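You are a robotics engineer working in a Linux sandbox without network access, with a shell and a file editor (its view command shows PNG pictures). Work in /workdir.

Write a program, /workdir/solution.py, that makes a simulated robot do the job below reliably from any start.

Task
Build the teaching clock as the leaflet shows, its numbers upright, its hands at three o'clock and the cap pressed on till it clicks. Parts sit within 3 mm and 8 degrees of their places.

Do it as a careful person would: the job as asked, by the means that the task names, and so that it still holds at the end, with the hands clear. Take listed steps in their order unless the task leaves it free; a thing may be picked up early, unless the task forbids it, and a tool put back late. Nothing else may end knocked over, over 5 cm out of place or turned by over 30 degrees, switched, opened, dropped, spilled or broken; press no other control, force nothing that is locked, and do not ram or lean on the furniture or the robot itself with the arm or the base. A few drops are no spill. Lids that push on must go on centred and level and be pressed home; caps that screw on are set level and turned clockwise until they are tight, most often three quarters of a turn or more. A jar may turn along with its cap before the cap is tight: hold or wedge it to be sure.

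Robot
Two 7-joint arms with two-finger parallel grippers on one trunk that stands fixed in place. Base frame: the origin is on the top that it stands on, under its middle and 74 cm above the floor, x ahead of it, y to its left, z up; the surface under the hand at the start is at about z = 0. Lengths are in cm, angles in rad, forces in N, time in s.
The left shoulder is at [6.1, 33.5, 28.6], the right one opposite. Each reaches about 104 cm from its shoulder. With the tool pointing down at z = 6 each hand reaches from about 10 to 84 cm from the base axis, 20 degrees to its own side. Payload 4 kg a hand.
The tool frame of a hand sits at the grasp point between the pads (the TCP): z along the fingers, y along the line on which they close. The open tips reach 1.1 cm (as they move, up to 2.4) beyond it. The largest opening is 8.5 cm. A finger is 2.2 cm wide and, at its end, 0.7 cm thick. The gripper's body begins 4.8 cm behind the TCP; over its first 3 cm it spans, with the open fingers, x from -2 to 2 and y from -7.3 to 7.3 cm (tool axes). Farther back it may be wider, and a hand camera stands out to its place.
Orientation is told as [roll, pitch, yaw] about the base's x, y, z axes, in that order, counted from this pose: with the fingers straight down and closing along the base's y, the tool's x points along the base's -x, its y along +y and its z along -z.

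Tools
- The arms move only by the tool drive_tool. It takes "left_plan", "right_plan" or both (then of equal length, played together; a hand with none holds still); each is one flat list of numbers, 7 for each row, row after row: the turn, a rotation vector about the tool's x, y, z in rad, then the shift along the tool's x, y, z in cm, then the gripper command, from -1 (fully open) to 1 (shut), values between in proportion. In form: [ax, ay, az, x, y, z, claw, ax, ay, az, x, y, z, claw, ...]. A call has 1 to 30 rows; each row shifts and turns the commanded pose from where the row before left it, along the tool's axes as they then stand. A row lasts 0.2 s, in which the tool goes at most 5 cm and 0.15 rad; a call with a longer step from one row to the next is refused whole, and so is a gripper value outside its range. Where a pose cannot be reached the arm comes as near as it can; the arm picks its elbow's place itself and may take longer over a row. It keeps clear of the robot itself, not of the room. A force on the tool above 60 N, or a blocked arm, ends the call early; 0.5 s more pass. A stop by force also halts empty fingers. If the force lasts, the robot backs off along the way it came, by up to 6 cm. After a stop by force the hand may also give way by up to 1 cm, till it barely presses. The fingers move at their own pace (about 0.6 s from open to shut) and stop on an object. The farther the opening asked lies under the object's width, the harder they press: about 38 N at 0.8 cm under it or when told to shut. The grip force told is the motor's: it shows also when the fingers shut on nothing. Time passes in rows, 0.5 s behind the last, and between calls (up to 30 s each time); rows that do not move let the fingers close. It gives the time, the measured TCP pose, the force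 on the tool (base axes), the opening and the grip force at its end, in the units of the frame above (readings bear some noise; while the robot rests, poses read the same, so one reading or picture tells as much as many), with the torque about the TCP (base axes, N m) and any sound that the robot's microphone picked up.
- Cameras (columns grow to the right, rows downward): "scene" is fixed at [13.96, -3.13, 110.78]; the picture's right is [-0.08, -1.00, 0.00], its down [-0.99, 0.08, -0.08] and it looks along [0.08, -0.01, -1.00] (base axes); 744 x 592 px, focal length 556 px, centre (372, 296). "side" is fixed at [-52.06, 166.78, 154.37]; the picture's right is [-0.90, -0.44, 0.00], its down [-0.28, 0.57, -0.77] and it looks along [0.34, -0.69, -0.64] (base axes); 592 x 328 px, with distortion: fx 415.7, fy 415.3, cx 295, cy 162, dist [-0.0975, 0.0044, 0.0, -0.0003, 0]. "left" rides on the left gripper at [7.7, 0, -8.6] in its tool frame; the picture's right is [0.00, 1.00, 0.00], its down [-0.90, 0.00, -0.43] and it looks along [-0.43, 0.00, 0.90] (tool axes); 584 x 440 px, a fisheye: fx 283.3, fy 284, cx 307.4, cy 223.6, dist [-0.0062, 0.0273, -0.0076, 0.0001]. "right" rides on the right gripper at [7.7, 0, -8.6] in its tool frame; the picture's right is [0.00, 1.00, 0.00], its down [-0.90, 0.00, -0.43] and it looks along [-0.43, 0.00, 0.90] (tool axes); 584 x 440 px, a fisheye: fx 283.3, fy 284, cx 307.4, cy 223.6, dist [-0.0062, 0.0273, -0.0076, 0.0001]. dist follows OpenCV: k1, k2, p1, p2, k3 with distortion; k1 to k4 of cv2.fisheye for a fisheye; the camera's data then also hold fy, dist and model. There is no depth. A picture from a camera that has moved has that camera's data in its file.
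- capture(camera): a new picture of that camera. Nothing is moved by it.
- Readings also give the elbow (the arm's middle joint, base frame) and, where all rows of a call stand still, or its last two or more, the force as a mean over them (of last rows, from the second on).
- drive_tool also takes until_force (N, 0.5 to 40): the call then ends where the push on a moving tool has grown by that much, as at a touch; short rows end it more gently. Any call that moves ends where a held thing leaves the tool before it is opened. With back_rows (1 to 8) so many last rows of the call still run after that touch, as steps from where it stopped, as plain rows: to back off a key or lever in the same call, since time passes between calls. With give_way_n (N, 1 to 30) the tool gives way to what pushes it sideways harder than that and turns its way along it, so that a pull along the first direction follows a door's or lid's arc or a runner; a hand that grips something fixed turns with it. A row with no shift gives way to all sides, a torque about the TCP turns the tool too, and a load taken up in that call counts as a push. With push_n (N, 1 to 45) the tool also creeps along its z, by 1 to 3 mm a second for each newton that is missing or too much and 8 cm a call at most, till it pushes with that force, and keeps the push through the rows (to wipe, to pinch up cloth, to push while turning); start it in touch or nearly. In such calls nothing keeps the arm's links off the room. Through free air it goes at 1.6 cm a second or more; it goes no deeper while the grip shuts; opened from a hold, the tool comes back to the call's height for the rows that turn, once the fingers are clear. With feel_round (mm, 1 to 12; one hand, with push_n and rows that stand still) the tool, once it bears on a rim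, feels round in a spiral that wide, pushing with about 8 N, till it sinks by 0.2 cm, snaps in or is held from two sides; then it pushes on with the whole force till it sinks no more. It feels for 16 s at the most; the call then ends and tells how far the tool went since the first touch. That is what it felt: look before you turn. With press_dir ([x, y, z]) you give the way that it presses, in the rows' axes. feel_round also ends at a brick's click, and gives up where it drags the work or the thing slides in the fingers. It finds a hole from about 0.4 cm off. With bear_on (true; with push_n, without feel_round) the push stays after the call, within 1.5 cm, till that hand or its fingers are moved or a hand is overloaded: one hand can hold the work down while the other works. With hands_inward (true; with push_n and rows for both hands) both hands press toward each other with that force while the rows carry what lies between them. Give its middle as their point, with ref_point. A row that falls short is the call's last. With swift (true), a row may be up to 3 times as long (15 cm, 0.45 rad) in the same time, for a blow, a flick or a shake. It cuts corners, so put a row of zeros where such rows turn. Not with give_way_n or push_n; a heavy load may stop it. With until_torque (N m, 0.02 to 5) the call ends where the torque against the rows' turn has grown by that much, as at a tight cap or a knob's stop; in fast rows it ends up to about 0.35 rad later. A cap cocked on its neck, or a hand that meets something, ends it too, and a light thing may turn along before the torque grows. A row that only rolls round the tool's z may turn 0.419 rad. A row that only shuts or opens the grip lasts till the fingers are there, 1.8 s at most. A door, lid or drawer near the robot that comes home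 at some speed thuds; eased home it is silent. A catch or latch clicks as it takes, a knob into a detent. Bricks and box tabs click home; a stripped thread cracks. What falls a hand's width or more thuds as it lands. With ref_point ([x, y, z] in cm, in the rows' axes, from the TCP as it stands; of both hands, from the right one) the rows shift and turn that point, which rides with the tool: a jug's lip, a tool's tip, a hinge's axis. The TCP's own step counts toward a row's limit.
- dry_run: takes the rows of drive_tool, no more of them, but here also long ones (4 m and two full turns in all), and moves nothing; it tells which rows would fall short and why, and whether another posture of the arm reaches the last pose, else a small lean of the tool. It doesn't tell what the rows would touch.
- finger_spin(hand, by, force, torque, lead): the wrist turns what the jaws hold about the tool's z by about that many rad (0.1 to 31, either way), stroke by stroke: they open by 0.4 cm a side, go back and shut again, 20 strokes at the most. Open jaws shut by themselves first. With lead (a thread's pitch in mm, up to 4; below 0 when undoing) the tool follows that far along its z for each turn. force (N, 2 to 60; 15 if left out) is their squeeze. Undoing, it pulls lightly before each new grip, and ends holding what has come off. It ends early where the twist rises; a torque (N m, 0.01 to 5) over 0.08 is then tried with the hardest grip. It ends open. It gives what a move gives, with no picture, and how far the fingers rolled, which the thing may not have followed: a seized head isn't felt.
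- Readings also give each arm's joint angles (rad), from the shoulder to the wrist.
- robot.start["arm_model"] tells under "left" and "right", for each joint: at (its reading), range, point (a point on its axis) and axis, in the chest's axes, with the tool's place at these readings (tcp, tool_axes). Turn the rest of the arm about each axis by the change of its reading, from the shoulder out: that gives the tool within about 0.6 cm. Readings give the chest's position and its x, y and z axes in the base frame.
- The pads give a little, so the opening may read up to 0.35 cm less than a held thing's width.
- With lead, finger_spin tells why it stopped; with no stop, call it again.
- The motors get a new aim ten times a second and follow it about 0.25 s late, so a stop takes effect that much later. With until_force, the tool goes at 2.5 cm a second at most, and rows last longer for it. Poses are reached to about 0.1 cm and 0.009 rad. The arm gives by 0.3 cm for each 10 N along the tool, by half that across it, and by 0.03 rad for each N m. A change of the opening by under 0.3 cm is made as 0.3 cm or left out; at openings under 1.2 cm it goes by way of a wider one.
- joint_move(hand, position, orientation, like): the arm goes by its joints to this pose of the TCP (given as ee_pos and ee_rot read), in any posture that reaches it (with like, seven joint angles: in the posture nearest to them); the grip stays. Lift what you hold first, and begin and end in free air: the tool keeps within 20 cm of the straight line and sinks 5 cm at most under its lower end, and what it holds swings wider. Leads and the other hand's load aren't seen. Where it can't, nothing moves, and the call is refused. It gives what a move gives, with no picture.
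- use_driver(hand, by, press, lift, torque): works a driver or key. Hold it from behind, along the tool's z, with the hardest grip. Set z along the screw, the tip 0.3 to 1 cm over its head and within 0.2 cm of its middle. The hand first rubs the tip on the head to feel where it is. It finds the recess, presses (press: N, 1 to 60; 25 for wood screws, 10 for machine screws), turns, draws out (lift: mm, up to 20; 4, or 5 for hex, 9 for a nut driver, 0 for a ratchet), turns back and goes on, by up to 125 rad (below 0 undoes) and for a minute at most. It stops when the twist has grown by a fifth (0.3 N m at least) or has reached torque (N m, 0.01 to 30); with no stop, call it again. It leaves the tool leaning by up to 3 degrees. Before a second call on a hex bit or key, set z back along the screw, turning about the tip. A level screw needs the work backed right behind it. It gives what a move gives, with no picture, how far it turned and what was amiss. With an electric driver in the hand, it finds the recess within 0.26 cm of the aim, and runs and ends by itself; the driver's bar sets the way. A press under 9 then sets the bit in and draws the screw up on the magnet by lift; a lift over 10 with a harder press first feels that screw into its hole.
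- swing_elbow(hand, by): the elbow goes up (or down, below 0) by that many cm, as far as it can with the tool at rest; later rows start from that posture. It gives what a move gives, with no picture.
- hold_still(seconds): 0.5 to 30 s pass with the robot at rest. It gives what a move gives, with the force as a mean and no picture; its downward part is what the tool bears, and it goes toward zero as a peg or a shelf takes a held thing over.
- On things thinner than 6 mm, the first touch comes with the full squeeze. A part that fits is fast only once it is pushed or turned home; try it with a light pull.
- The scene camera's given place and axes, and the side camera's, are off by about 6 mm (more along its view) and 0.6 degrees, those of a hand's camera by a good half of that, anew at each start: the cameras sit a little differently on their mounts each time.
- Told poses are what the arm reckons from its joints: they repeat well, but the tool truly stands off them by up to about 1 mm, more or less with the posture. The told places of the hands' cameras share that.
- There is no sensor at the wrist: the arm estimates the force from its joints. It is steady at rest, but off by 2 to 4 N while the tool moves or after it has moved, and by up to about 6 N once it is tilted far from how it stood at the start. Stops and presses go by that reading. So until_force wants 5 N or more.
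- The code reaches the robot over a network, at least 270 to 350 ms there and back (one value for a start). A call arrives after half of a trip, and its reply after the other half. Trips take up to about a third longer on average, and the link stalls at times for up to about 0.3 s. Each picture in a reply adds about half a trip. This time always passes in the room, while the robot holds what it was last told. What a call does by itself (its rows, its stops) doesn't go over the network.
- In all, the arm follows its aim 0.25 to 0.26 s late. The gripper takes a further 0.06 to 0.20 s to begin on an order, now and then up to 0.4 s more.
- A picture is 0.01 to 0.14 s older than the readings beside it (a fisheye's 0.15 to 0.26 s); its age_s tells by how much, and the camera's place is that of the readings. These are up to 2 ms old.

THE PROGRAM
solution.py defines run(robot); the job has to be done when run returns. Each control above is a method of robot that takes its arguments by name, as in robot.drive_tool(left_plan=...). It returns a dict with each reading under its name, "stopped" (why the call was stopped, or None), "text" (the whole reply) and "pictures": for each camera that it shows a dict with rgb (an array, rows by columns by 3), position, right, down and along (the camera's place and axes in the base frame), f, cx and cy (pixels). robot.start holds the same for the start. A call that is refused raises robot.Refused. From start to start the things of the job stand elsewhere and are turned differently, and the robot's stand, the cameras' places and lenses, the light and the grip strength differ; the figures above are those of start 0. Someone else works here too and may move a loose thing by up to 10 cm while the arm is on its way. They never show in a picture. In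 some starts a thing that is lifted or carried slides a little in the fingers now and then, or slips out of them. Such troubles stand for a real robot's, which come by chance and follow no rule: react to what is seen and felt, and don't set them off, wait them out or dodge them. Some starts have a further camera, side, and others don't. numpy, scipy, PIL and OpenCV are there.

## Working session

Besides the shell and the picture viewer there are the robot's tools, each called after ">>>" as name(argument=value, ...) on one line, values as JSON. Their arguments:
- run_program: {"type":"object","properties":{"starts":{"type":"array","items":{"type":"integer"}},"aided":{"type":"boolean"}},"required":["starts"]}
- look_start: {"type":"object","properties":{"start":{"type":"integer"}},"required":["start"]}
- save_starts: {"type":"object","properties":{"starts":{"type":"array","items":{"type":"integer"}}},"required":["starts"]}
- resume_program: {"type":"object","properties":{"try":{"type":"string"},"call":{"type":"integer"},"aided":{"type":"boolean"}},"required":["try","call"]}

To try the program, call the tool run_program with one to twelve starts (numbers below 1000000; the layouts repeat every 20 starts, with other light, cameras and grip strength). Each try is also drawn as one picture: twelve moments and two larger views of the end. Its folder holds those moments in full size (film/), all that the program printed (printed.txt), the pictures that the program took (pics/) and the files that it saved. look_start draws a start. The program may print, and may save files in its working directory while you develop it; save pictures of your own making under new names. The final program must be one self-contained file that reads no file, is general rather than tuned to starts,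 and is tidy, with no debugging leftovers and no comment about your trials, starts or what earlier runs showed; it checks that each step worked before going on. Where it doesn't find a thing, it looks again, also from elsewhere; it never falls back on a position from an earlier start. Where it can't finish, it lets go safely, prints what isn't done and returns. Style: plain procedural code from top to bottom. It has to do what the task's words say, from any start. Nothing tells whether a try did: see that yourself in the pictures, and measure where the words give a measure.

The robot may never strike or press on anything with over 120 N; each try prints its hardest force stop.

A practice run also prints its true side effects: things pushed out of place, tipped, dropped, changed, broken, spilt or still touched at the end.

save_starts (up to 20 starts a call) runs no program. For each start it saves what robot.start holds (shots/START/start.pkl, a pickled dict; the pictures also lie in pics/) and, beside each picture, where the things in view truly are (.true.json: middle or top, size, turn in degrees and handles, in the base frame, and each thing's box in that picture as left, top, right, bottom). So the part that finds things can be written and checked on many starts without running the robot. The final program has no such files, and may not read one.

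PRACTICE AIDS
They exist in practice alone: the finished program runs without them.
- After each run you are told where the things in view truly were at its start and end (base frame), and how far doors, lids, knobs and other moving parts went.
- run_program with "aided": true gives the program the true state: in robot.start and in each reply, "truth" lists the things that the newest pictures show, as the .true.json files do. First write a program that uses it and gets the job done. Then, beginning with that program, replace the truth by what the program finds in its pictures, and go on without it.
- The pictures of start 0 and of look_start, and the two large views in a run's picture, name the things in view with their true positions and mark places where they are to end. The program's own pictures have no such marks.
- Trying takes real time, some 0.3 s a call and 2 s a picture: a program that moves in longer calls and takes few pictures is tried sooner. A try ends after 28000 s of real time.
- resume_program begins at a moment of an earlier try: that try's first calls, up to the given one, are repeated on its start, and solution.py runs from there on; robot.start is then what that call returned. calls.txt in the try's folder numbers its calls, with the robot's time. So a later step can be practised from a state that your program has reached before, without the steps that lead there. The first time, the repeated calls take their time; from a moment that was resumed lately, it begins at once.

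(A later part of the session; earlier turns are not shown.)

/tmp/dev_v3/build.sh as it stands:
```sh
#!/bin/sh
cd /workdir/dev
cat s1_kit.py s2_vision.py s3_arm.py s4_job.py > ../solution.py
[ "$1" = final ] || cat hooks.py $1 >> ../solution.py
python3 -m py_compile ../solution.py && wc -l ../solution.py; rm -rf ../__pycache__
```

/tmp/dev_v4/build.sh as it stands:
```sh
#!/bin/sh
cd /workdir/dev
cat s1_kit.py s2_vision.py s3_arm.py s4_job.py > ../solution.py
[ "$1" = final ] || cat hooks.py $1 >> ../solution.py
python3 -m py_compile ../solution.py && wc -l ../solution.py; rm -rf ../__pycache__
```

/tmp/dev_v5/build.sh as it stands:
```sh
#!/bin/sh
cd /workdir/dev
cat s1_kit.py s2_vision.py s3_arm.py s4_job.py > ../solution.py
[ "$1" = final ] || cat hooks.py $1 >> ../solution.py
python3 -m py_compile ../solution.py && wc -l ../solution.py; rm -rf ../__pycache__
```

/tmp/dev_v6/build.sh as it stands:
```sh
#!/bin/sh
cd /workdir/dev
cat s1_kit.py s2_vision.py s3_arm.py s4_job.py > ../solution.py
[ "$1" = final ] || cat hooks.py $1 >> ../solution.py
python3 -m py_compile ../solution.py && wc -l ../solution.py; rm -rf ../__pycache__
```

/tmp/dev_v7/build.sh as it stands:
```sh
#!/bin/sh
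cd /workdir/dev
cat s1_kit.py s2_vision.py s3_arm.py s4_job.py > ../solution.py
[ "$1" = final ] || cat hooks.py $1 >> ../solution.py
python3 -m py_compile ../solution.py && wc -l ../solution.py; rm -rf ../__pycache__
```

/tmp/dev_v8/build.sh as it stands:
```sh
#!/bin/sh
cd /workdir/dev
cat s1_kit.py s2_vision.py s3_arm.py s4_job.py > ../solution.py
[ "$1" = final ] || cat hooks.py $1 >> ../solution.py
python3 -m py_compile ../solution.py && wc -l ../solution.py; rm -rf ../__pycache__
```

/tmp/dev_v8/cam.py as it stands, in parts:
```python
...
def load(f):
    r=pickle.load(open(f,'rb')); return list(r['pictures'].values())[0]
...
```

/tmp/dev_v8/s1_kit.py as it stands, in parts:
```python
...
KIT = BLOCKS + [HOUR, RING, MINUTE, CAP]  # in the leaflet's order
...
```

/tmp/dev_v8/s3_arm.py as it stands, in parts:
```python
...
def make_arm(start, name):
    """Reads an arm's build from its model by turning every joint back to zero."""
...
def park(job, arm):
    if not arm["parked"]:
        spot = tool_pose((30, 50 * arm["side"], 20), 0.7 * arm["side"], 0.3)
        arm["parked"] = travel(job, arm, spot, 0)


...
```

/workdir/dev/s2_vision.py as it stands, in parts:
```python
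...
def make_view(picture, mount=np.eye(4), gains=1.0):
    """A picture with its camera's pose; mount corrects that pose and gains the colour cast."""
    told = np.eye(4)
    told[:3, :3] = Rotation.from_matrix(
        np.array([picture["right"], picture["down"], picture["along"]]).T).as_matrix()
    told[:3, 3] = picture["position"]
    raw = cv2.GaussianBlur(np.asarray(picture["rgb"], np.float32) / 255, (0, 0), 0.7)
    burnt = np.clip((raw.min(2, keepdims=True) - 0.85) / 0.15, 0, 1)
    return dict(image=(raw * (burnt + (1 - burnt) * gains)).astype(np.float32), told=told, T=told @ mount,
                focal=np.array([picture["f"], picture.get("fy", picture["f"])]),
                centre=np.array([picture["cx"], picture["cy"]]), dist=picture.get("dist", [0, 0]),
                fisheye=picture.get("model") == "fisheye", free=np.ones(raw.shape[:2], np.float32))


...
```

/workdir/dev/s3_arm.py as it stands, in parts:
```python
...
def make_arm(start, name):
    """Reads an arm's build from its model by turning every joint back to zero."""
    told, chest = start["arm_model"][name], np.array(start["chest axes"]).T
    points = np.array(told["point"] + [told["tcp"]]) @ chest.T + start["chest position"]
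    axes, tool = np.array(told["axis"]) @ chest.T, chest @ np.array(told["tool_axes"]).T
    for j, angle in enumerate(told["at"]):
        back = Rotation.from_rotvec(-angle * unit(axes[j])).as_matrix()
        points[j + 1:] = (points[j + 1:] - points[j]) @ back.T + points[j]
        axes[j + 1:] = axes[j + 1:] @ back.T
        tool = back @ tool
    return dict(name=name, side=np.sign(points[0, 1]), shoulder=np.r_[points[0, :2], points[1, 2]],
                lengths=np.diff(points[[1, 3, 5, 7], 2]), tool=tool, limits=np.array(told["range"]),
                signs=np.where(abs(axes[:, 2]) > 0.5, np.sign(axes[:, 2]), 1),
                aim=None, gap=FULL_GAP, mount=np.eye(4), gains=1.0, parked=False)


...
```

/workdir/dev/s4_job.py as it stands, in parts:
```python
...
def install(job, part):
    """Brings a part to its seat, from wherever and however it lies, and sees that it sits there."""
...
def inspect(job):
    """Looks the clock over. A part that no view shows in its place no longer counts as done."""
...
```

```bash
cd /workdir; cat > /tmp/mkres.py <<'E'
import sys,pickle,base64,glob
import numpy as np
run,k,name=sys.argv[1],int(sys.argv[2]),sys.argv[3]
L=pickle.load(open(f'/workdir/runs/{run}/log.pk','rb')); e=L[k-1]
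st=pickle.load(open(f"/workdir/shots/{run.split('start')[1]}/start.pkl",'rb'))
st={a:b for a,b in st.items() if a in('arm_model','chest axes','chest position')}
cal={x['camera']:(x['mount'],x['gains']) for x in L if x['camera']!='scene'}
ray=np.array(e['pic']['along']); p=np.array(e['pic']['position']); spot=(p+ray*(1-p[2])/ray[2])[:2]
blob=base64.b64encode(pickle.dumps(dict(st=st,cal=cal,face=e['face'],poses=e['poses'],name=name,spot=spot))).decode()
open('/workdir/dev/res.py','w').write(f'''
import base64
_S=pickle.loads(base64.b64decode("{blob}"))
def _run(robot):
    names=[p['name'] for p in KIT]
    job = dict(robot=robot, reply=robot.start, arms=[make_arm(_S['st'], n) for n in ("left", "right")],
               face=_S['face'], backdrop=_S['face'], scene_gains=1.0, poses=_S['poses'], last_seen={{_S['name']:_S['spot']}}, fallen=set(), carried={{_S['name']}}, done=set(names[:names.index(_S['name'])]),
               failures=defaultdict(float), bumps=[], used=[], set_aside=set(), sounds="")
    for a in job['arms']: a['mount'],a['gains']=_S['cal'][a['name']]
    for n in names[names.index(_S['name']):]: install(job,KIT[names.index(n)])
    print('FINISHED',inspect(job),job['sounds'])
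    for arm in job["arms"]: park(job, arm)
''')
print(spot,e['n'])
E
python3 /tmp/mkres.py 021_start7 159 cap; dev/build.sh res.py; grep -n "===== minute" -A40 runs/016_start9/printed.txt | grep -E "DROP|PIC|let_go" | cut -c1-150 | head
```

```text
[31.57750357  6.86      ] 891
1771 ../solution.py
2189-  #1333 PIC225 right look<look<pick<put_in
2195-  DROP minute hand 12 16 [24.42 -2.1   6.63 -0.33  0.09 32.3 ]
2196-  #1338 t2761 drive r set_gap<let_go<put_in<install [24.43 -2.06  9.06] F [-2.8 -0.5  0.3] gap 4.39 0.1  
2197-  #1339 t2762 drive r let_go<put_in<install<install [24.44 -2.09 12.08] F [-2.3 -1.  -0.3] gap 4.39 0.0  
2203-  #1345 PIC226 left look<look<look_down<look_at<locate
2215-  #1350 PIC227 right look<look<pick<put_in
```

>>> resume_program(try="021_start7", call=886)

```text
start 7: the program ran to its end; ended at 2069 s after 35 calls; force stops 0; side effects: none; picture: runs/022_start7/film.png
truly, at the start (base frame, cm): teaching clock face middle [26.8, 7.0, 2.9], turned -90.0 degrees; oblong number block middle [28.2, 42.3, 1.6], turned -65.0 degrees; oval number block middle [28.8, 35.4, 1.6], turned -120.0 degrees; round number block middle [29.4, 28.5, 1.6], turned -35.0 degrees; pentagon number block middle [21.5, 41.7, 1.6], turned -100.0 degrees; half-round number block middle [22.1, 34.9, 1.6], turned -55.0 degrees; diamond number block middle [22.5, 27.9, 1.6], turned -10.0 degrees; hexagon number block middle [29.2, -14.4, 1.6], turned -119.0 degrees; triangle number block middle [29.3, -21.2, 1.6], turned -79.0 degrees; octagon number block middle [28.3, -28.1, 1.6], turned -154.0 degrees; square number block middle [22.3, -13.9, 1.6], turned -59.0 degrees; trapezium number block middle [21.9, -20.8, 1.6], turned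 -114.0 degrees; slanted number block middle [21.4, -27.7, 1.6], turned -84.0 degrees; hour hand middle [35.4, 39.2, 0.9], turned -175.0 degrees; spacer ring middle [36.3, 29.2, 0.8], turned -85.0 degrees; minute hand middle [35.5, -24.1, 0.9], turned -4.0 degrees
truly, at the end (base frame, cm): teaching clock face middle [26.8, 7.0, 2.9], turned -90.0 degrees; oblong number block middle [17.6, 12.4, 2.2], turned -91.0 degrees; oval number block middle [32.1, -2.2, 2.2], turned -90.0 degrees; round number block middle [37.4, 7.0, 2.2], turned -90.0 degrees; pentagon number block middle [17.8, 1.7, 2.2], turned -89.0 degrees; half-round number block middle [27.0, 17.7, 2.2], turned -90.0 degrees; diamond number block middle [21.6, -2.2, 2.2], turned -90.0 degrees; hexagon number block middle [36.0, 12.3, 2.2], turned -90.0 degrees; triangle number block middle [27.4, -3.6, 2.2], turned -90.0 degrees; octagon number block middle [21.5, 16.2, 2.2], turned -91.0 degrees; square number block middle [36.0, 1.7, 2.2], turned -90.0 degrees; trapezium number block middle [16.2, 7.1, 2.2], turned -90.0 degrees; slanted number block middle [32.2, 16.2, 2.2], turned -90.0 degrees; hour hand middle [26.9, 5.7, 2.5], turned -178.0 degrees; spacer ring middle [26.8, 7.0, 3.4], turned -97.0 degrees; minute hand middle [29.4, 7.0, 4.2], turned -90.0 degrees
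d_pose [-0.09  0.04 -0.    0.04 -0.    0.01] [1. 1.]
  seated block 6 0.0
    fit seated_pose [-0.01  0.02 -0.    0.03 -0.01 -1.1 ] [0.95 1.  ]
  seated block 7 -1.1
    fit seated_pose [ 0.04  0.02 -0.01  0.02 -0.04  0.53] [0.73 0.99]
  seated block 8 0.5
    fit seated_pose [ 0.    0.01  0.   -0.   -0.03 -0.71] [0.99 1.  ]
  seated block 9 -0.7
    fit seated_pose [ 0.02  0.03 -0.    0.01 -0.02  0.47] [0.95 0.99]
  seated block 10 0.5
    fit seated_pose [-0.02 -0.05  0.    0.01 -0.01  0.02] [0.99 0.97]
  seated block 11 0.0
    fit seated_pose [-0.01 -0.02  0.   -0.01 -0.01  0.07] [0.98 0.96]
  seated block 12 0.1
    fit seated_pose [ 0.01  0.07 -0.    0.    0.01  1.73] [0.96 0.5 ]
  seated hour hand 1.7
    fit seated_pose [-0.03  0.02 -0.01 -0.    0.05  0.13] [0.94 0.5 ]
  seated minute hand 0.1
  inspect True
FINISHED True snap
  #35 t2069 joint l swing<travel<park [30.01 50.05 20.02] F [ 1.  -2.2  0.9] gap 8.53 0.1 [-1.44  0.65 -1.24  1.86  0.48  1.37  2.46]  
cpu 8.219720259
```

```bash
cd /workdir; dev/build.sh final; cp -r dev /tmp/dev_v9; grep -nE "pickle|DEV|open\(|truth|print\(|import " solution.py; awk 'length>120' solution.py | wc -l; python3 -m pyflakes solution.py 2>&1 | head -3
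```

```text
1680 ../solution.py
7:from collections import defaultdict
9:import cv2
10:import numpy as np
11:from numpy.linalg import inv, norm
12:from scipy.optimize import least_squares
13:from scipy.spatial import cKDTree
14:from scipy.spatial.transform import Rotation
1673:        print("The clock is built.")
1676:        print(f"Stopped: {trouble}. Not done: {', '.join(missing)}.")
0
python3.13: No module named pyflakes
```

>>> run_program(starts=[40,41,42,43,44,45,46,47,48,49,70,71])

```text
start 40: the program ran to its end; ended at 648 s after 299 calls; force stops 0; side effects: none; picture: runs/023_start40/film.png
truly, at the start (base frame, cm): teaching clock face middle [26.8, 7.0, 2.9], turned -90.0 degrees; oblong number block middle [27.9, 43.4, 1.6], turned -70.0 degrees; oval number block middle [27.9, 36.5, 1.6], turned -125.0 degrees; round number block middle [27.9, 29.6, 1.6], turned -40.0 degrees; pentagon number block middle [22.6, 54.4, 1.2], turned -32.0 degrees; half-round number block middle [21.1, 36.6, 1.6], turned -60.0 degrees; diamond number block middle [21.0, 29.6, 1.6], turned -15.0 degrees; hexagon number block middle [28.2, -16.7, 1.6], turned -110.0 degrees; triangle number block middle [29.4, -23.4, 1.6], turned -70.0 degrees; octagon number block middle [29.5, -30.5, 1.6], turned -145.0 degrees; square number block middle [21.4, -17.4, 1.6], turned -50.0 degrees; trapezium number block middle [22.0, -24.3, 1.6], turned -105.0 degrees; slanted number block middle [22.7, -31.1, 1.6], turned -75.0 degrees; hour hand middle [34.8, 39.7, 0.9], turned -180.0 degrees; spacer ring middle [34.8, 29.7, 0.8], turned -90.0 degrees; minute hand middle [36.0, -25.3, 0.9], turned 5.0 degrees
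truly, at the end (base frame, cm): teaching clock face middle [26.4, 6.6, 2.9], turned -92.0 degrees; oblong number block middle [17.4, 12.2, 2.2], turned -92.0 degrees; oval number block middle [31.5, -2.7, 2.2], turned -92.0 degrees; round number block middle [37.1, 6.3, 2.2], turned -91.0 degrees; pentagon number block middle [17.3, 1.6, 2.2], turned -92.0 degrees; half-round number block middle [26.9, 17.3, 2.2], turned -92.0 degrees; diamond number block middle [20.9, -2.5, 2.2], turned -92.0 degrees; hexagon number block middle [35.8, 11.6, 2.2], turned -92.0 degrees; triangle number block middle [26.7, -4.0, 2.2], turned -92.0 degrees; octagon number block middle [21.5, 16.0, 2.2], turned -92.0 degrees; square number block middle [35.5, 1.1, 2.2], turned -92.0 degrees; trapezium number block middle [15.8, 6.9, 2.2], turned -93.0 degrees; slanted number block middle [32.0, 15.7, 2.2], turned -92.0 degrees; hour hand middle [26.4, 5.3, 2.5], turned 179.0 degrees; spacer ring middle [26.5, 6.7, 3.4], turned -89.0 degrees; minute hand middle [29.1, 6.6, 4.2], turned -91.0 degrees
The clock is built.

start 41: the program ran to its end; ended at 678 s after 320 calls; force stops 0; side effects: none; picture: runs/023_start41/film.png
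truly, at the start (base frame, cm): teaching clock face middle [26.8, 7.0, 2.9], turned -90.0 degrees; oblong number block middle [27.9, 43.4, 1.6], turned -70.0 degrees; oval number block middle [27.9, 36.5, 1.6], turned -125.0 degrees; round number block middle [27.9, 29.6, 1.6], turned -40.0 degrees; pentagon number block middle [21.1, 51.6, 1.2], turned -15.0 degrees; half-round number block middle [21.1, 36.6, 1.6], turned -60.0 degrees; diamond number block middle [21.0, 29.6, 1.6], turned -15.0 degrees; hexagon number block middle [27.8, -16.1, 1.6], turned -109.0 degrees; triangle number block middle [29.1, -22.7, 1.6], turned -69.0 degrees; octagon number block middle [29.4, -29.8, 1.6], turned -144.0 degrees; square number block middle [21.0, -16.8, 1.6], turned -49.0 degrees; trapezium number block middle [21.7, -23.7, 1.6], turned -104.0 degrees; slanted number block middle [22.5, -30.6, 1.6], turned -74.0 degrees; hour hand middle [34.8, 39.7, 0.9], turned -180.0 degrees; spacer ring middle [34.8, 29.7, 0.8], turned -90.0 degrees; minute hand middle [35.7, -24.5, 0.9], turned 6.0 degrees
truly, at the end (base frame, cm): teaching clock face middle [26.5, 6.9, 2.9], turned -91.0 degrees; oblong number block middle [17.5, 12.4, 2.2], turned -91.0 degrees; oval number block middle [31.7, -2.4, 2.2], turned -91.0 degrees; round number block middle [37.2, 6.7, 2.2], turned -91.0 degrees; pentagon number block middle [17.4, 1.8, 2.2], turned -92.0 degrees; half-round number block middle [26.9, 17.6, 2.2], turned -91.0 degrees; diamond number block middle [21.1, -2.2, 2.2], turned -91.0 degrees; hexagon number block middle [35.8, 12.0, 2.2], turned -91.0 degrees; triangle number block middle [26.9, -3.7, 2.2], turned -91.0 degrees; octagon number block middle [21.4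, 16.1, 2.2], turned -91.0 degrees; square number block middle [35.7, 1.4, 2.2], turned -91.0 degrees; trapezium number block middle [15.9, 7.1, 2.2], turned -92.0 degrees; slanted number block middle [31.9, 16.0, 2.2], turned -91.0 degrees; hour hand middle [26.5, 5.6, 2.5], turned 178.0 degrees; spacer ring middle [26.5, 6.9, 3.4], turned -93.0 degrees; minute hand middle [29.2, 6.9, 4.2], turned -91.0 degrees
The clock is built.

start 42: the program ran to its end; ended at 659 s after 312 calls; force stops 0; side effects: none; picture: runs/023_start42/film.png
truly, at the start (base frame, cm): teaching clock face middle [31.8, 12.0, 2.9], turned -90.0 degrees; oblong number block middle [33.9, 48.0, 1.6], turned -68.0 degrees; oval number block middle [34.2, 41.1, 1.6], turned -123.0 degrees; round number block middle [34.5, 34.2, 1.6], turned -38.0 degrees; pentagon number block middle [27.2, 47.6, 1.6], turned -103.0 degrees; half-round number block middle [27.5, 40.9, 1.6], turned -58.0 degrees; diamond number block middle [27.6, 33.9, 1.6], turned -13.0 degrees; hexagon number block middle [32.9, -15.5, 1.6], turned -109.0 degrees; triangle number block middle [34.2, -22.1, 1.6], turned -69.0 degrees; octagon number block middle [34.4, -29.2, 1.6], turned -144.0 degrees; square number block middle [26.0, -16.3, 1.6], turned -49.0 degrees; trapezium number block middle [26.8, -23.1, 1.6], turned -104.0 degrees; slanted number block middle [27.6, -30.0, 1.6], turned -74.0 degrees; hour hand middle [41.0, 44.5, 0.9], turned -178.0 degrees; spacer ring middle [41.4, 34.6, 0.8], turned -88.0 degrees; minute hand middle [40.8, -23.9, 0.9], turned 6.0 degrees
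truly, at the end (base frame, cm): teaching clock face middle [26.7, 9.9, 2.9], turned -90.0 degrees; oblong number block middle [17.5, 15.2, 2.2], turned -90.0 degrees; oval number block middle [32.0, 0.7, 2.2], turned -90.0 degrees; round number block middle [37.3, 9.8, 2.2], turned -91.0 degrees; pentagon number block middle [17.7, 4.6, 2.2], turned -91.0 degrees; half-round number block middle [26.9, 20.5, 2.2], turned -89.0 degrees; diamond number block middle [21.3, 0.7, 2.2], turned -90.0 degrees; hexagon number block middle [35.9, 15.1, 2.2], turned -90.0 degrees; triangle number block middle [27.2, -0.8, 2.2], turned -90.0 degrees; octagon number block middle [21.5, 19.1, 2.2], turned -90.0 degrees; square number block middle [35.9, 4.5, 2.2], turned -90.0 degrees; trapezium number block middle [16.1, 9.9, 2.2], turned -91.0 degrees; slanted number block middle [32.0, 19.0, 2.2], turned -90.0 degrees; hour hand middle [26.7, 8.5, 2.5], turned 180.0 degrees; spacer ring middle [26.7, 9.9, 3.4], turned -97.0 degrees; minute hand middle [29.3, 9.9, 4.2], turned -90.0 degrees
The clock is built.

start 43: the program ran to its end; ended at 659 s after 317 calls; force stops 0; side effects: none; picture: runs/023_start43/film.png
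truly, at the start (base frame, cm): teaching clock face middle [31.8, 12.0, 2.9], turned -90.0 degrees; oblong number block middle [32.9, 48.4, 1.6], turned -70.0 degrees; oval number block middle [32.9, 41.5, 1.6], turned -125.0 degrees; round number block middle [32.9, 34.6, 1.6], turned -40.0 degrees; pentagon number block middle [26.2, 48.4, 1.6], turned -105.0 degrees; half-round number block middle [26.1, 41.6, 1.6], turned -60.0 degrees; diamond number block middle [26.0, 34.6, 1.6], turned -15.0 degrees; hexagon number block middle [34.0, -10.9, 1.6], turned -113.0 degrees; triangle number block middle [34.8, -17.6, 1.6], turned -73.0 degrees; octagon number block middle [34.5, -24.7, 1.6], turned -148.0 degrees; square number block middle [27.1, -11.2, 1.6], turned -53.0 degrees; trapezium number block middle [27.4, -18.1, 1.6], turned -108.0 degrees; slanted number block middle [27.6, -25.0, 1.6], turned -78.0 degrees; hour hand middle [39.8, 44.6, 0.9], turned -180.0 degrees; spacer ring middle [39.8, 34.7, 0.8], turned -90.0 degrees; minute hand middle [41.2, -19.9, 0.9], turned 2.0 degrees
truly, at the end (base frame, cm): teaching clock face middle [32.0, 11.6, 2.9], turned -90.0 degrees; oblong number block middle [22.9, 17.0, 2.2], turned -90.0 degrees; oval number block middle [37.3, 2.3, 2.2], turned -91.0 degrees; round number block middle [42.5, 11.5, 2.2], turned -91.0 degrees; pentagon number block middle [22.9, 6.3, 2.2], turned -90.0 degrees; half-round number block middle [32.2, 22.3, 2.2], turned -89.0 degrees; diamond number block middle [26.6, 2.4, 2.2], turned -90.0 degrees; hexagon number block middle [41.2, 16.8, 2.2], turned -90.0 degrees; triangle number block middle [32.6, 1.0, 2.2], turned -90.0 degrees; octagon number block middle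 [26.7, 20.8, 2.2], turned -91.0 degrees; square number block middle [41.1, 6.3, 2.2], turned -91.0 degrees; trapezium number block middle [21.4, 11.7, 2.2], turned -91.0 degrees; slanted number block middle [37.2, 20.8, 2.2], turned -90.0 degrees; hour hand middle [32.0, 10.3, 2.5], turned 180.0 degrees; spacer ring middle [32.0, 11.6, 3.4], turned -90.0 degrees; minute hand middle [34.6, 11.7, 4.2], turned -90.0 degrees
The clock is built.

start 44: the program ran to its end; ended at 639 s after 310 calls; force stops 0; side effects: none; picture: runs/023_start44/film.png
truly, at the start (base frame, cm): teaching clock face middle [21.8, 12.0, 2.9], turned -90.0 degrees; oblong number block middle [24.0, 47.8, 1.6], turned -71.0 degrees; oval number block middle [23.9, 40.9, 1.6], turned -126.0 degrees; round number block middle [23.8, 34.0, 1.6], turned -41.0 degrees; pentagon number block middle [17.3, 47.9, 1.6], turned -106.0 degrees; half-round number block middle [17.1, 41.1, 1.6], turned -61.0 degrees; diamond number block middle [16.9, 34.2, 1.6], turned -16.0 degrees; hexagon number block middle [23.7, -10.1, 1.6], turned -118.0 degrees; triangle number block middle [23.9, -16.9, 1.6], turned -78.0 degrees; octagon number block middle [22.9, -23.9, 1.6], turned -153.0 degrees; square number block middle [16.8, -9.7, 1.6], turned -58.0 degrees; trapezium number block middle [16.4, -16.6, 1.6], turned -113.0 degrees; slanted number block middle [16.0, -23.5, 1.6], turned -83.0 degrees; hour hand middle [30.9, 43.9, 0.9], turned 179.0 degrees; spacer ring middle [30.7, 34.0, 0.8], turned -91.0 degrees; minute hand middle [30.0, -19.8, 0.9], turned -3.0 degrees
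truly, at the end (base frame, cm): teaching clock face middle [21.8, 11.7, 2.9], turned -90.0 degrees; oblong number block middle [12.6, 17.0, 2.2], turned -89.0 degrees; oval number block middle [27.1, 2.6, 2.2], turned -93.0 degrees; round number block middle [32.4, 11.8, 2.2], turned -90.0 degrees; pentagon number block middle [12.7, 6.4, 2.2], turned -91.0 degrees; half-round number block middle [21.9, 22.4, 2.2], turned -88.0 degrees; diamond number block middle [16.5, 2.5, 2.2], turned -90.0 degrees; hexagon number block middle [31.0, 17.1, 2.2], turned -90.0 degrees; triangle number block middle [22.4, 1.2, 2.2], turned -90.0 degrees; octagon number block middle [16.5, 21.0, 2.2], turned -90.0 degrees; square number block middle [30.9, 6.5, 2.2], turned -90.0 degrees; trapezium number block middle [11.2, 11.7, 2.2], turned -90.0 degrees; slanted number block middle [27.1, 21.0, 2.2], turned -90.0 degrees; hour hand middle [21.8, 10.4, 2.5], turned 179.0 degrees; spacer ring middle [21.8, 11.7, 3.4], turned -90.0 degrees; minute hand middle [24.4, 11.8, 4.2], turned -90.0 degrees
The clock is built.

start 45: the program ran to its end; ended at 663 s after 300 calls; force stops 0; side effects: none; picture: runs/023_start45/film.png
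truly, at the start (base frame, cm): teaching clock face middle [26.8, 7.0, 2.9], turned -90.0 degrees; oblong number block middle [29.9, 42.1, 1.6], turned -70.0 degrees; oval number block middle [29.8, 35.2, 1.6], turned -125.0 degrees; round number block middle [29.8, 28.3, 1.6], turned -40.0 degrees; pentagon number block middle [23.2, 42.1, 1.6], turned -105.0 degrees; half-round number block middle [23.1, 35.4, 1.6], turned -60.0 degrees; diamond number block middle [22.9, 28.4, 1.6], turned -15.0 degrees; hexagon number block middle [29.5, -17.0, 1.6], turned -120.0 degrees; triangle number block middle [29.5, -23.8, 1.6], turned -80.0 degrees; octagon number block middle [28.3, -30.7, 1.6], turned -155.0 degrees; square number block middle [22.6, -16.4, 1.6], turned -60.0 degrees; trapezium number block middle [22.1, -23.3, 1.6], turned -115.0 degrees; slanted number block middle [21.5, -30.1, 1.6], turned -85.0 degrees; hour hand middle [36.7, 38.3, 0.9], turned 180.0 degrees; spacer ring middle [36.7, 28.4, 0.8], turned -90.0 degrees; minute hand middle [35.6, -26.8, 0.9], turned -5.0 degrees
truly, at the end (base frame, cm): teaching clock face middle [26.8, 6.8, 2.9], turned -90.0 degrees; oblong number block middle [17.6, 12.1, 2.2], turned -90.0 degrees; oval number block middle [32.2, -2.4, 2.2], turned -90.0 degrees; round number block middle [37.4, 6.7, 2.2], turned -90.0 degrees; pentagon number block middle [17.8, 1.4, 2.2], turned -91.0 degrees; half-round number block middle [26.9, 17.3, 2.2], turned -90.0 degrees; diamond number block middle [21.5, -2.5, 2.2], turned -90.0 degrees; hexagon number block middle [36.0, 12.1, 2.2], turned -90.0 degrees; triangle number block middle [27.4, -3.9, 2.2], turned -90.0 degrees; octagon number block middle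 [21.6, 15.9, 2.2], turned -90.0 degrees; square number block middle [36.0, 1.5, 2.2], turned -91.0 degrees; trapezium number block middle [16.2, 6.7, 2.2], turned -91.0 degrees; slanted number block middle [32.1, 16.0, 2.2], turned -91.0 degrees; hour hand middle [26.8, 5.4, 2.5], turned -180.0 degrees; spacer ring middle [26.8, 6.8, 3.4], turned -90.0 degrees; minute hand middle [29.4, 6.8, 4.2], turned -90.0 degrees
The clock is built.

start 46: the program ran to its end; ended at 625 s after 298 calls; force stops 0; side effects: none; picture: runs/023_start46/film.png
truly, at the start (base frame, cm): teaching clock face middle [31.8, 7.0, 2.9], turned -90.0 degrees; oblong number block middle [32.9, 43.4, 1.6], turned -70.0 degrees; oval number block middle [32.9, 36.5, 1.6], turned -125.0 degrees; round number block middle [32.9, 29.6, 1.6], turned -40.0 degrees; pentagon number block middle [26.2, 43.4, 1.6], turned -105.0 degrees; half-round number block middle [26.1, 36.6, 1.6], turned -60.0 degrees; diamond number block middle [26.0, 29.6, 1.6], turned -15.0 degrees; hexagon number block middle [33.6, -19.8, 1.6], turned -113.0 degrees; triangle number block middle [34.3, -26.6, 1.6], turned -73.0 degrees; octagon number block middle [34.0, -33.6, 1.6], turned -148.0 degrees; square number block middle [26.7, -20.0, 1.6], turned -53.0 degrees; trapezium number block middle [26.9, -26.9, 1.6], turned -108.0 degrees; slanted number block middle [27.1, -33.8, 1.6], turned -78.0 degrees; hour hand middle [39.8, 39.7, 0.9], turned -180.0 degrees; spacer ring middle [39.8, 29.7, 0.8], turned -90.0 degrees; minute hand middle [40.7, -28.9, 0.9], turned 2.0 degrees
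truly, at the end (base frame, cm): teaching clock face middle [31.7, 7.0, 2.9], turned -90.0 degrees; oblong number block middle [22.6, 12.3, 2.2], turned -89.0 degrees; oval number block middle [37.1, -2.2, 2.2], turned -90.0 degrees; round number block middle [42.4, 6.9, 2.2], turned -90.0 degrees; pentagon number block middle [22.8, 1.6, 2.2], turned -90.0 degrees; half-round number block middle [32.0, 17.6, 2.2], turned -89.0 degrees; diamond number block middle [26.4, -2.2, 2.2], turned -90.0 degrees; hexagon number block middle [41.0, 12.2, 2.2], turned -90.0 degrees; triangle number block middle [32.3, -3.7, 2.2], turned -91.0 degrees; octagon number block middle [26.4, 16.1, 2.2], turned -90.0 degrees; square number block middle [41.0, 1.6, 2.2], turned -90.0 degrees; trapezium number block middle [21.1, 6.9, 2.2], turned -91.0 degrees; slanted number block middle [37.0, 16.2, 2.2], turned -90.0 degrees; hour hand middle [31.8, 5.6, 2.5], turned -180.0 degrees; spacer ring middle [31.8, 7.0, 3.4], turned -90.0 degrees; minute hand middle [34.4, 7.0, 4.2], turned -90.0 degrees
The clock is built.

start 47: the program ran to its end; ended at 627 s after 306 calls; force stops 0; side effects: none; picture: runs/023_start47/film.png
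truly, at the start (base frame, cm): teaching clock face middle [26.8, 7.0, 2.9], turned -90.0 degrees; oblong number block middle [28.2, 42.3, 1.6], turned -65.0 degrees; oval number block middle [28.8, 35.4, 1.6], turned -120.0 degrees; round number block middle [29.4, 28.5, 1.6], turned -35.0 degrees; pentagon number block middle [21.5, 41.7, 1.6], turned -100.0 degrees; half-round number block middle [22.1, 34.9, 1.6], turned -55.0 degrees; diamond number block middle [22.5, 27.9, 1.6], turned -10.0 degrees; hexagon number block middle [29.2, -14.4, 1.6], turned -119.0 degrees; triangle number block middle [29.3, -21.2, 1.6], turned -79.0 degrees; octagon number block middle [28.3, -28.1, 1.6], turned -154.0 degrees; square number block middle [22.3, -13.9, 1.6], turned -59.0 degrees; trapezium number block middle [21.9, -20.8, 1.6], turned -114.0 degrees; slanted number block middle [21.4, -27.7, 1.6], turned -84.0 degrees; hour hand middle [35.4, 39.2, 0.9], turned -175.0 degrees; spacer ring middle [36.3, 29.2, 0.8], turned -85.0 degrees; minute hand middle [35.5, -24.1, 0.9], turned -4.0 degrees
truly, at the end (base frame, cm): teaching clock face middle [26.8, 7.0, 2.9], turned -90.0 degrees; oblong number block middle [17.7, 12.3, 2.2], turned -90.0 degrees; oval number block middle [32.1, -2.2, 2.2], turned -90.0 degrees; round number block middle [37.4, 7.1, 2.2], turned -90.0 degrees; pentagon number block middle [17.8, 1.7, 2.2], turned -90.0 degrees; half-round number block middle [26.9, 17.7, 2.2], turned -89.0 degrees; diamond number block middle [21.6, -2.2, 2.2], turned -90.0 degrees; hexagon number block middle [36.0, 12.3, 2.2], turned -90.0 degrees; triangle number block middle [27.4, -3.6, 2.2], turned -90.0 degrees; octagon number block middle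 [21.5, 16.2, 2.2], turned -90.0 degrees; square number block middle [35.9, 1.7, 2.2], turned -90.0 degrees; trapezium number block middle [16.2, 7.0, 2.2], turned -91.0 degrees; slanted number block middle [32.0, 16.2, 2.2], turned -90.0 degrees; hour hand middle [26.8, 5.6, 2.5], turned -180.0 degrees; spacer ring middle [26.8, 7.0, 3.4], turned -82.0 degrees; minute hand middle [29.5, 6.9, 4.3], turned -91.0 degrees
The clock is built.

start 48: the program ran to its end; ended at 657 s after 302 calls; force stops 0; side effects: none; picture: runs/023_start48/film.png
truly, at the start (base frame, cm): teaching clock face middle [31.8, 17.0, 2.9], turned -90.0 degrees; oblong number block middle [33.0, 53.4, 1.6], turned -68.0 degrees; oval number block middle [33.2, 46.5, 1.6], turned -123.0 degrees; round number block middle [33.5, 39.7, 1.6], turned -38.0 degrees; pentagon number block middle [26.3, 53.1, 1.6], turned -103.0 degrees; half-round number block middle [26.5, 46.3, 1.6], turned -58.0 degrees; diamond number block middle [26.6, 39.4, 1.6], turned -13.0 degrees; hexagon number block middle [33.5, -3.5, 1.6], turned -115.0 degrees; triangle number block middle [34.1, -10.2, 1.6], turned -75.0 degrees; octagon number block middle [33.6, -17.3, 1.6], turned -150.0 degrees; square number block middle [26.6, -3.5, 1.6], turned -55.0 degrees; trapezium number block middle [26.6, -10.4, 1.6], turned -110.0 degrees; slanted number block middle [26.7, -17.3, 1.6], turned -80.0 degrees; hour hand middle [40.0, 50.0, 0.9], turned -178.0 degrees; spacer ring middle [40.4, 40.0, 0.8], turned -88.0 degrees; minute hand middle [40.4, -12.7, 0.9], turned 0.0 degrees
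truly, at the end (base frame, cm): teaching clock face middle [31.8, 17.0, 2.9], turned -90.0 degrees; oblong number block middle [22.6, 22.3, 2.2], turned -90.0 degrees; oval number block middle [37.1, 7.9, 2.2], turned -90.0 degrees; round number block middle [42.4, 17.1, 2.2], turned -90.0 degrees; pentagon number block middle [22.8, 11.8, 2.2], turned -91.0 degrees; half-round number block middle [31.9, 27.7, 2.2], turned -91.0 degrees; diamond number block middle [26.5, 7.8, 2.2], turned -90.0 degrees; hexagon number block middle [41.0, 22.3, 2.2], turned -90.0 degrees; triangle number block middle [32.4, 6.5, 2.2], turned -90.0 degrees; octagon number block middle [26.5, 26.2, 2.2], turned -90.0 degrees; square number block middle [41.0, 11.7, 2.2], turned -90.0 degrees; trapezium number block middle [21.2, 17.0, 2.2], turned -91.0 degrees; slanted number block middle [37.1, 26.2, 2.2], turned -90.0 degrees; hour hand middle [31.8, 15.7, 2.5], turned -180.0 degrees; spacer ring middle [31.8, 17.0, 3.4], turned -88.0 degrees; minute hand middle [34.5, 17.1, 4.2], turned -89.0 degrees
The clock is built.

start 49: the program ran to its end; ended at 685 s after 327 calls; force stops 0; side effects: none; picture: runs/023_start49/film.png
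truly, at the start (base frame, cm): teaching clock face middle [21.8, 12.0, 2.9], turned -90.0 degrees; oblong number block middle [23.4, 47.4, 1.6], turned -68.0 degrees; oval number block middle [23.6, 40.5, 1.6], turned -123.0 degrees; round number block middle [23.8, 33.6, 1.6], turned -38.0 degrees; pentagon number block middle [16.7, 47.1, 1.6], turned -103.0 degrees; half-round number block middle [16.8, 40.3, 1.6], turned -58.0 degrees; diamond number block middle [16.9, 33.4, 1.6], turned -13.0 degrees; hexagon number block middle [23.4, -11.4, 1.6], turned -112.0 degrees; triangle number block middle [24.3, -18.1, 1.6], turned -72.0 degrees; octagon number block middle [24.2, -25.2, 1.6], turned -147.0 degrees; square number block middle [16.5, -11.8, 1.6], turned -52.0 degrees; trapezium number block middle [16.9, -18.7, 1.6], turned -107.0 degrees; slanted number block middle [17.3, -25.6, 1.6], turned -77.0 degrees; hour hand middle [30.4, 43.8, 0.9], turned -178.0 degrees; spacer ring middle [30.7, 33.9, 0.8], turned -88.0 degrees; minute hand middle [30.8, -20.3, 0.9], turned 3.0 degrees
truly, at the end (base frame, cm): teaching clock face middle [21.7, 11.6, 2.9], turned -90.0 degrees; oblong number block middle [12.6, 16.9, 2.2], turned -90.0 degrees; oval number block middle [27.1, 2.4, 2.2], turned -90.0 degrees; round number block middle [32.4, 11.7, 2.2], turned -90.0 degrees; pentagon number block middle [12.8, 6.3, 2.2], turned -90.0 degrees; half-round number block middle [21.9, 22.2, 2.2], turned -91.0 degrees; diamond number block middle [16.5, 2.4, 2.2], turned -90.0 degrees; hexagon number block middle [30.9, 17.0, 2.2], turned -90.0 degrees; triangle number block middle [22.4, 1.0, 2.2], turned -91.0 degrees; octagon number block middle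 [16.5, 20.8, 2.2], turned -90.0 degrees; square number block middle [30.9, 6.3, 2.2], turned -90.0 degrees; trapezium number block middle [11.2, 11.6, 2.2], turned -90.0 degrees; slanted number block middle [27.1, 20.8, 2.2], turned -90.0 degrees; hour hand middle [21.8, 10.2, 2.5], turned 180.0 degrees; spacer ring middle [21.8, 11.6, 3.4], turned -89.0 degrees; minute hand middle [24.4, 11.6, 4.2], turned -90.0 degrees
The clock is built.

start 70: the program ran to its end; ended at 656 s after 307 calls; force stops 0; side effects: none; picture: runs/023_start70/film.png
truly, at the start (base frame, cm): teaching clock face middle [26.8, 17.0, 2.9], turned -90.0 degrees; oblong number block middle [28.8, 53.7, 1.6], turned -66.0 degrees; oval number block middle [29.2, 46.8, 1.6], turned -121.0 degrees; round number block middle [29.7, 39.9, 1.6], turned -36.0 degrees; pentagon number block middle [22.1, 53.2, 1.6], turned -101.0 degrees; half-round number block middle [22.5, 46.4, 1.6], turned -56.0 degrees; diamond number block middle [22.8, 39.5, 1.6], turned -11.0 degrees; hexagon number block middle [27.9, -5.6, 1.6], turned -115.0 degrees; triangle number block middle [28.5, -12.3, 1.6], turned -75.0 degrees; octagon number block middle [27.9, -19.4, 1.6], turned -150.0 degrees; square number block middle [21.0, -5.6, 1.6], turned -55.0 degrees; trapezium number block middle [21.0, -12.5, 1.6], turned -110.0 degrees; slanted number block middle [21.0, -19.4, 1.6], turned -80.0 degrees; hour hand middle [35.9, 50.4, 0.9], turned -176.0 degrees; spacer ring middle [36.5, 40.4, 0.8], turned -86.0 degrees; minute hand middle [34.8, -14.8, 0.9], turned 0.0 degrees
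truly, at the end (base frame, cm): teaching clock face middle [26.7, 17.0, 2.9], turned -90.0 degrees; oblong number block middle [17.6, 22.3, 2.2], turned -90.0 degrees; oval number block middle [32.1, 7.8, 2.2], turned -90.0 degrees; round number block middle [37.4, 17.1, 2.2], turned -90.0 degrees; pentagon number block middle [17.7, 11.7, 2.2], turned -90.0 degrees; half-round number block middle [26.9, 27.7, 2.2], turned -89.0 degrees; diamond number block middle [21.4, 7.8, 2.2], turned -90.0 degrees; hexagon number block middle [35.9, 22.3, 2.2], turned -90.0 degrees; triangle number block middle [27.3, 6.4, 2.2], turned -90.0 degrees; octagon number block middle [21.4, 26.1, 2.2], turned -91.0 degrees; square number block middle [35.9, 11.8, 2.2], turned -90.0 degrees; trapezium number block middle [16.2, 17.0, 2.2], turned -90.0 degrees; slanted number block middle [32.0, 26.2, 2.2], turned -90.0 degrees; hour hand middle [26.7, 15.6, 2.5], turned -180.0 degrees; spacer ring middle [26.8, 17.0, 3.4], turned -86.0 degrees; minute hand middle [29.4, 17.0, 4.2], turned -90.0 degrees
The clock is built.

start 71: the program ran to its end; ended at 670 s after 320 calls; force stops 0; side effects: none; picture: runs/023_start71/film.png
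truly, at the start (base frame, cm): teaching clock face middle [22.0, 6.8, 2.9], turned -90.0 degrees; oblong number block middle [23.4, 43.8, 1.6], turned -68.0 degrees; oval number block middle [23.7, 36.9, 1.6], turned -123.0 degrees; round number block middle [23.9, 30.0, 1.6], turned -38.0 degrees; pentagon number block middle [16.7, 43.5, 1.6], turned -103.0 degrees; half-round number block middle [16.9, 36.7, 1.6], turned -58.0 degrees; diamond number block middle [17.0, 29.7, 1.6], turned -13.0 degrees; hexagon number block middle [23.8, -15.9, 1.6], turned -113.0 degrees; triangle number block middle [24.6, -22.7, 1.6], turned -73.0 degrees; octagon number block middle [24.2, -29.7, 1.6], turned -148.0 degrees; square number block middle [16.9, -16.2, 1.6], turned -53.0 degrees; trapezium number block middle [17.1, -23.1, 1.6], turned -108.0 degrees; slanted number block middle [17.3, -30.0, 1.6], turned -78.0 degrees; hour hand middle [30.4, 40.3, 0.9], turned -178.0 degrees; spacer ring middle [30.8, 30.3, 0.8], turned -88.0 degrees; minute hand middle [31.0, -25.0, 0.9], turned 2.0 degrees
truly, at the end (base frame, cm): teaching clock face middle [17.3, 9.9, 2.9], turned -87.0 degrees; oblong number block middle [7.9, 14.7, 2.2], turned -87.0 degrees; oval number block middle [23.0, 0.9, 2.2], turned -88.0 degrees; round number block middle [27.9, 10.4, 2.2], turned -87.0 degrees; pentagon number block middle [8.5, 4.1, 2.2], turned -87.0 degrees; half-round number block middle [17.0, 20.4, 2.2], turned -87.0 degrees; diamond number block middle [12.5, 0.5, 2.2], turned -88.0 degrees; hexagon number block middle [26.1, 15.6, 2.2], turned -87.0 degrees; triangle number block middle [18.4, -0.7, 2.2], turned -87.0 degrees; octagon number block middle [11.5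, 18.7, 2.2], turned -88.0 degrees; square number block middle [26.8, 5.0, 2.2], turned -88.0 degrees; trapezium number block middle [6.7, 9.4, 2.2], turned -87.0 degrees; slanted number block middle [22.1, 19.2, 2.2], turned -88.0 degrees; hour hand middle [17.3, 8.5, 2.5], turned -178.0 degrees; spacer ring middle [17.3, 9.8, 3.4], turned -88.0 degrees; minute hand middle [19.9, 10.0, 4.2], turned -87.0 degrees
The clock is built.
```

```bash
cd /workdir; ls runs/023_start42 runs/023_start42/film; ls runs/023_start42/pics | head -30 | tr '\n' ' '; python3 -c "
from PIL import Image
import glob
print(Image.open('runs/023_start42/film.png').size)
for f in sorted(glob.glob('runs/023_start42/film/*'))[-3:]: print(f, Image.open(f).size if f.endswith(('png','jpg')) else '')"; cat runs/023_start42/printed.txt
```

```text
runs/023_start42:
calls.txt
film
film.png
pics
printed.txt
solution.py

runs/023_start42/film:
00_0s.png
01_24s.png
02_60s.png
03_87s.png
04_123s.png
05_156s.png
06_222s.png
07_280s.png
08_348s.png
09_435s.png
10_606s.png
11_659s.png
000_left.json 000_left.png 000_right.json 000_right.png 000_scene.json 000_scene.png 000_side.json 000_side.png 006_left.json 006_left.png 009_left.json 009_left.png 012_left.json 012_left.png 016_scene.json 016_scene.png 018_left.json 018_left.png 023_left.json 023_left.png 028_left.json 028_left.png 033_left.json 033_left.png 038_left.json 038_left.png 043_right.json 043_right.png 047_right.json 047_right.png (1280, 1000)
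runs/023_start42/film/09_435s.png (640, 400)
runs/023_start42/film/10_606s.png (640, 400)
runs/023_start42/film/11_659s.png (640, 400)
The clock is built.
```

View /workdir/runs/023_start71/film.png

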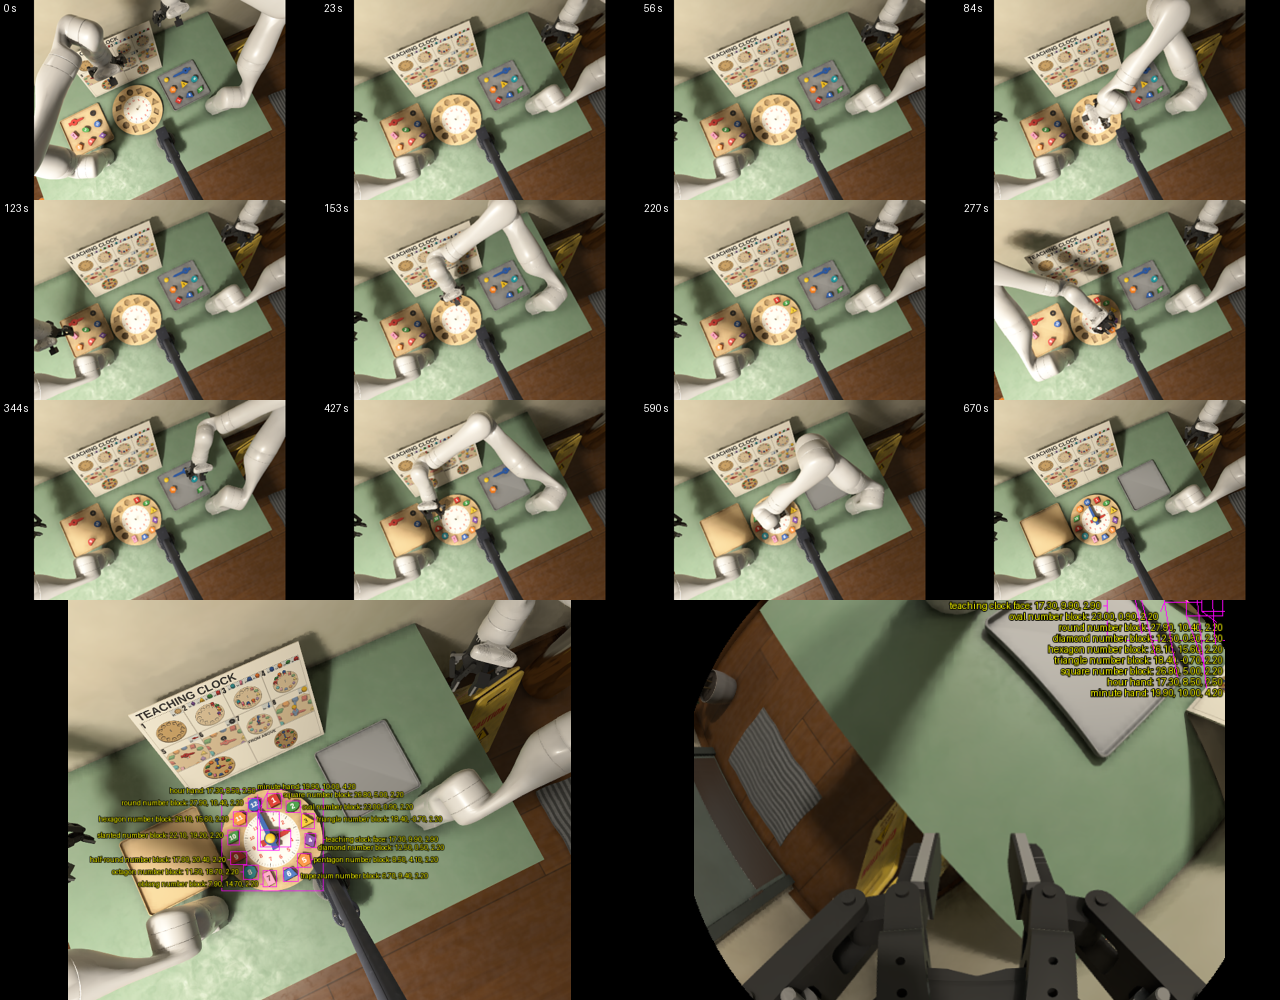

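```bash
cd /workdir; python3 - <<'E'
import glob,cv2,os,numpy as np
ims=[]
for s in [40,41,42,43,44,45,46,47,48,49,70,71]:
    F=sorted(glob.glob(f'runs/023_start{s}/pics/*.png'),key=lambda f:int(os.path.basename(f).split('_')[0]))
    im=cv2.imread(F[-1])[0:350,115:505].copy()
    cv2.putText(im,f'{s} {os.path.basename(F[-1])}',(4,16),0,.55,(255,255,255),2); ims.append(im)
    print(s,len(F),[os.path.basename(f) for f in F if 'scene' in f])
cv2.imwrite('/tmp/o.png',np.vstack([np.hstack(ims[i:i+4]) for i in (0,4,8)]))
a=[cv2.imread(f'runs/023_start42/pics/{n}_scene.png')[60:360,120:560] for n in('000','016')]
a+=[cv2.resize(cv2.imread(f'runs/023_start42/film/{n}.png'),(480,300)) for n in ('00_0s','01_24s')]
cv2.imwrite('/tmp/o2.png',np.hstack(a))
E
head -17 runs/023_start42/calls.txt | tr '\n' ';'
```

```text
40 68 ['000_scene.png', '337_scene.png']
41 70 ['000_scene.png', '301_scene.png']
42 73 ['000_scene.png', '016_scene.png', '352_scene.png']
43 71 ['000_scene.png', '357_scene.png']
44 70 ['000_scene.png']
45 68 ['000_scene.png']
46 68 ['000_scene.png']
47 70 ['000_scene.png', '064_scene.png']
48 69 ['000_scene.png', '007_scene.png']
49 73 ['000_scene.png']
70 68 ['000_scene.png']
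71 74 ['000_scene.png', '017_scene.png']
1 1.9 s drive_tool;2 4.3 s drive_tool;3 7.5 s joint_move;4 11.1 s joint_move;5 11.4 s capture;6 12.8 s joint_move;7 13.1 s capture;8 16.1 s joint_move;9 17.3 s drive_tool;10 17.6 s capture;11 19.1 s drive_tool;12 23.8 s joint_move;13 24.2 s capture;14 29.0 s joint_move;15 29.3 s capture;16 33.0 s joint_move;17 34.3 s drive_tool;
```

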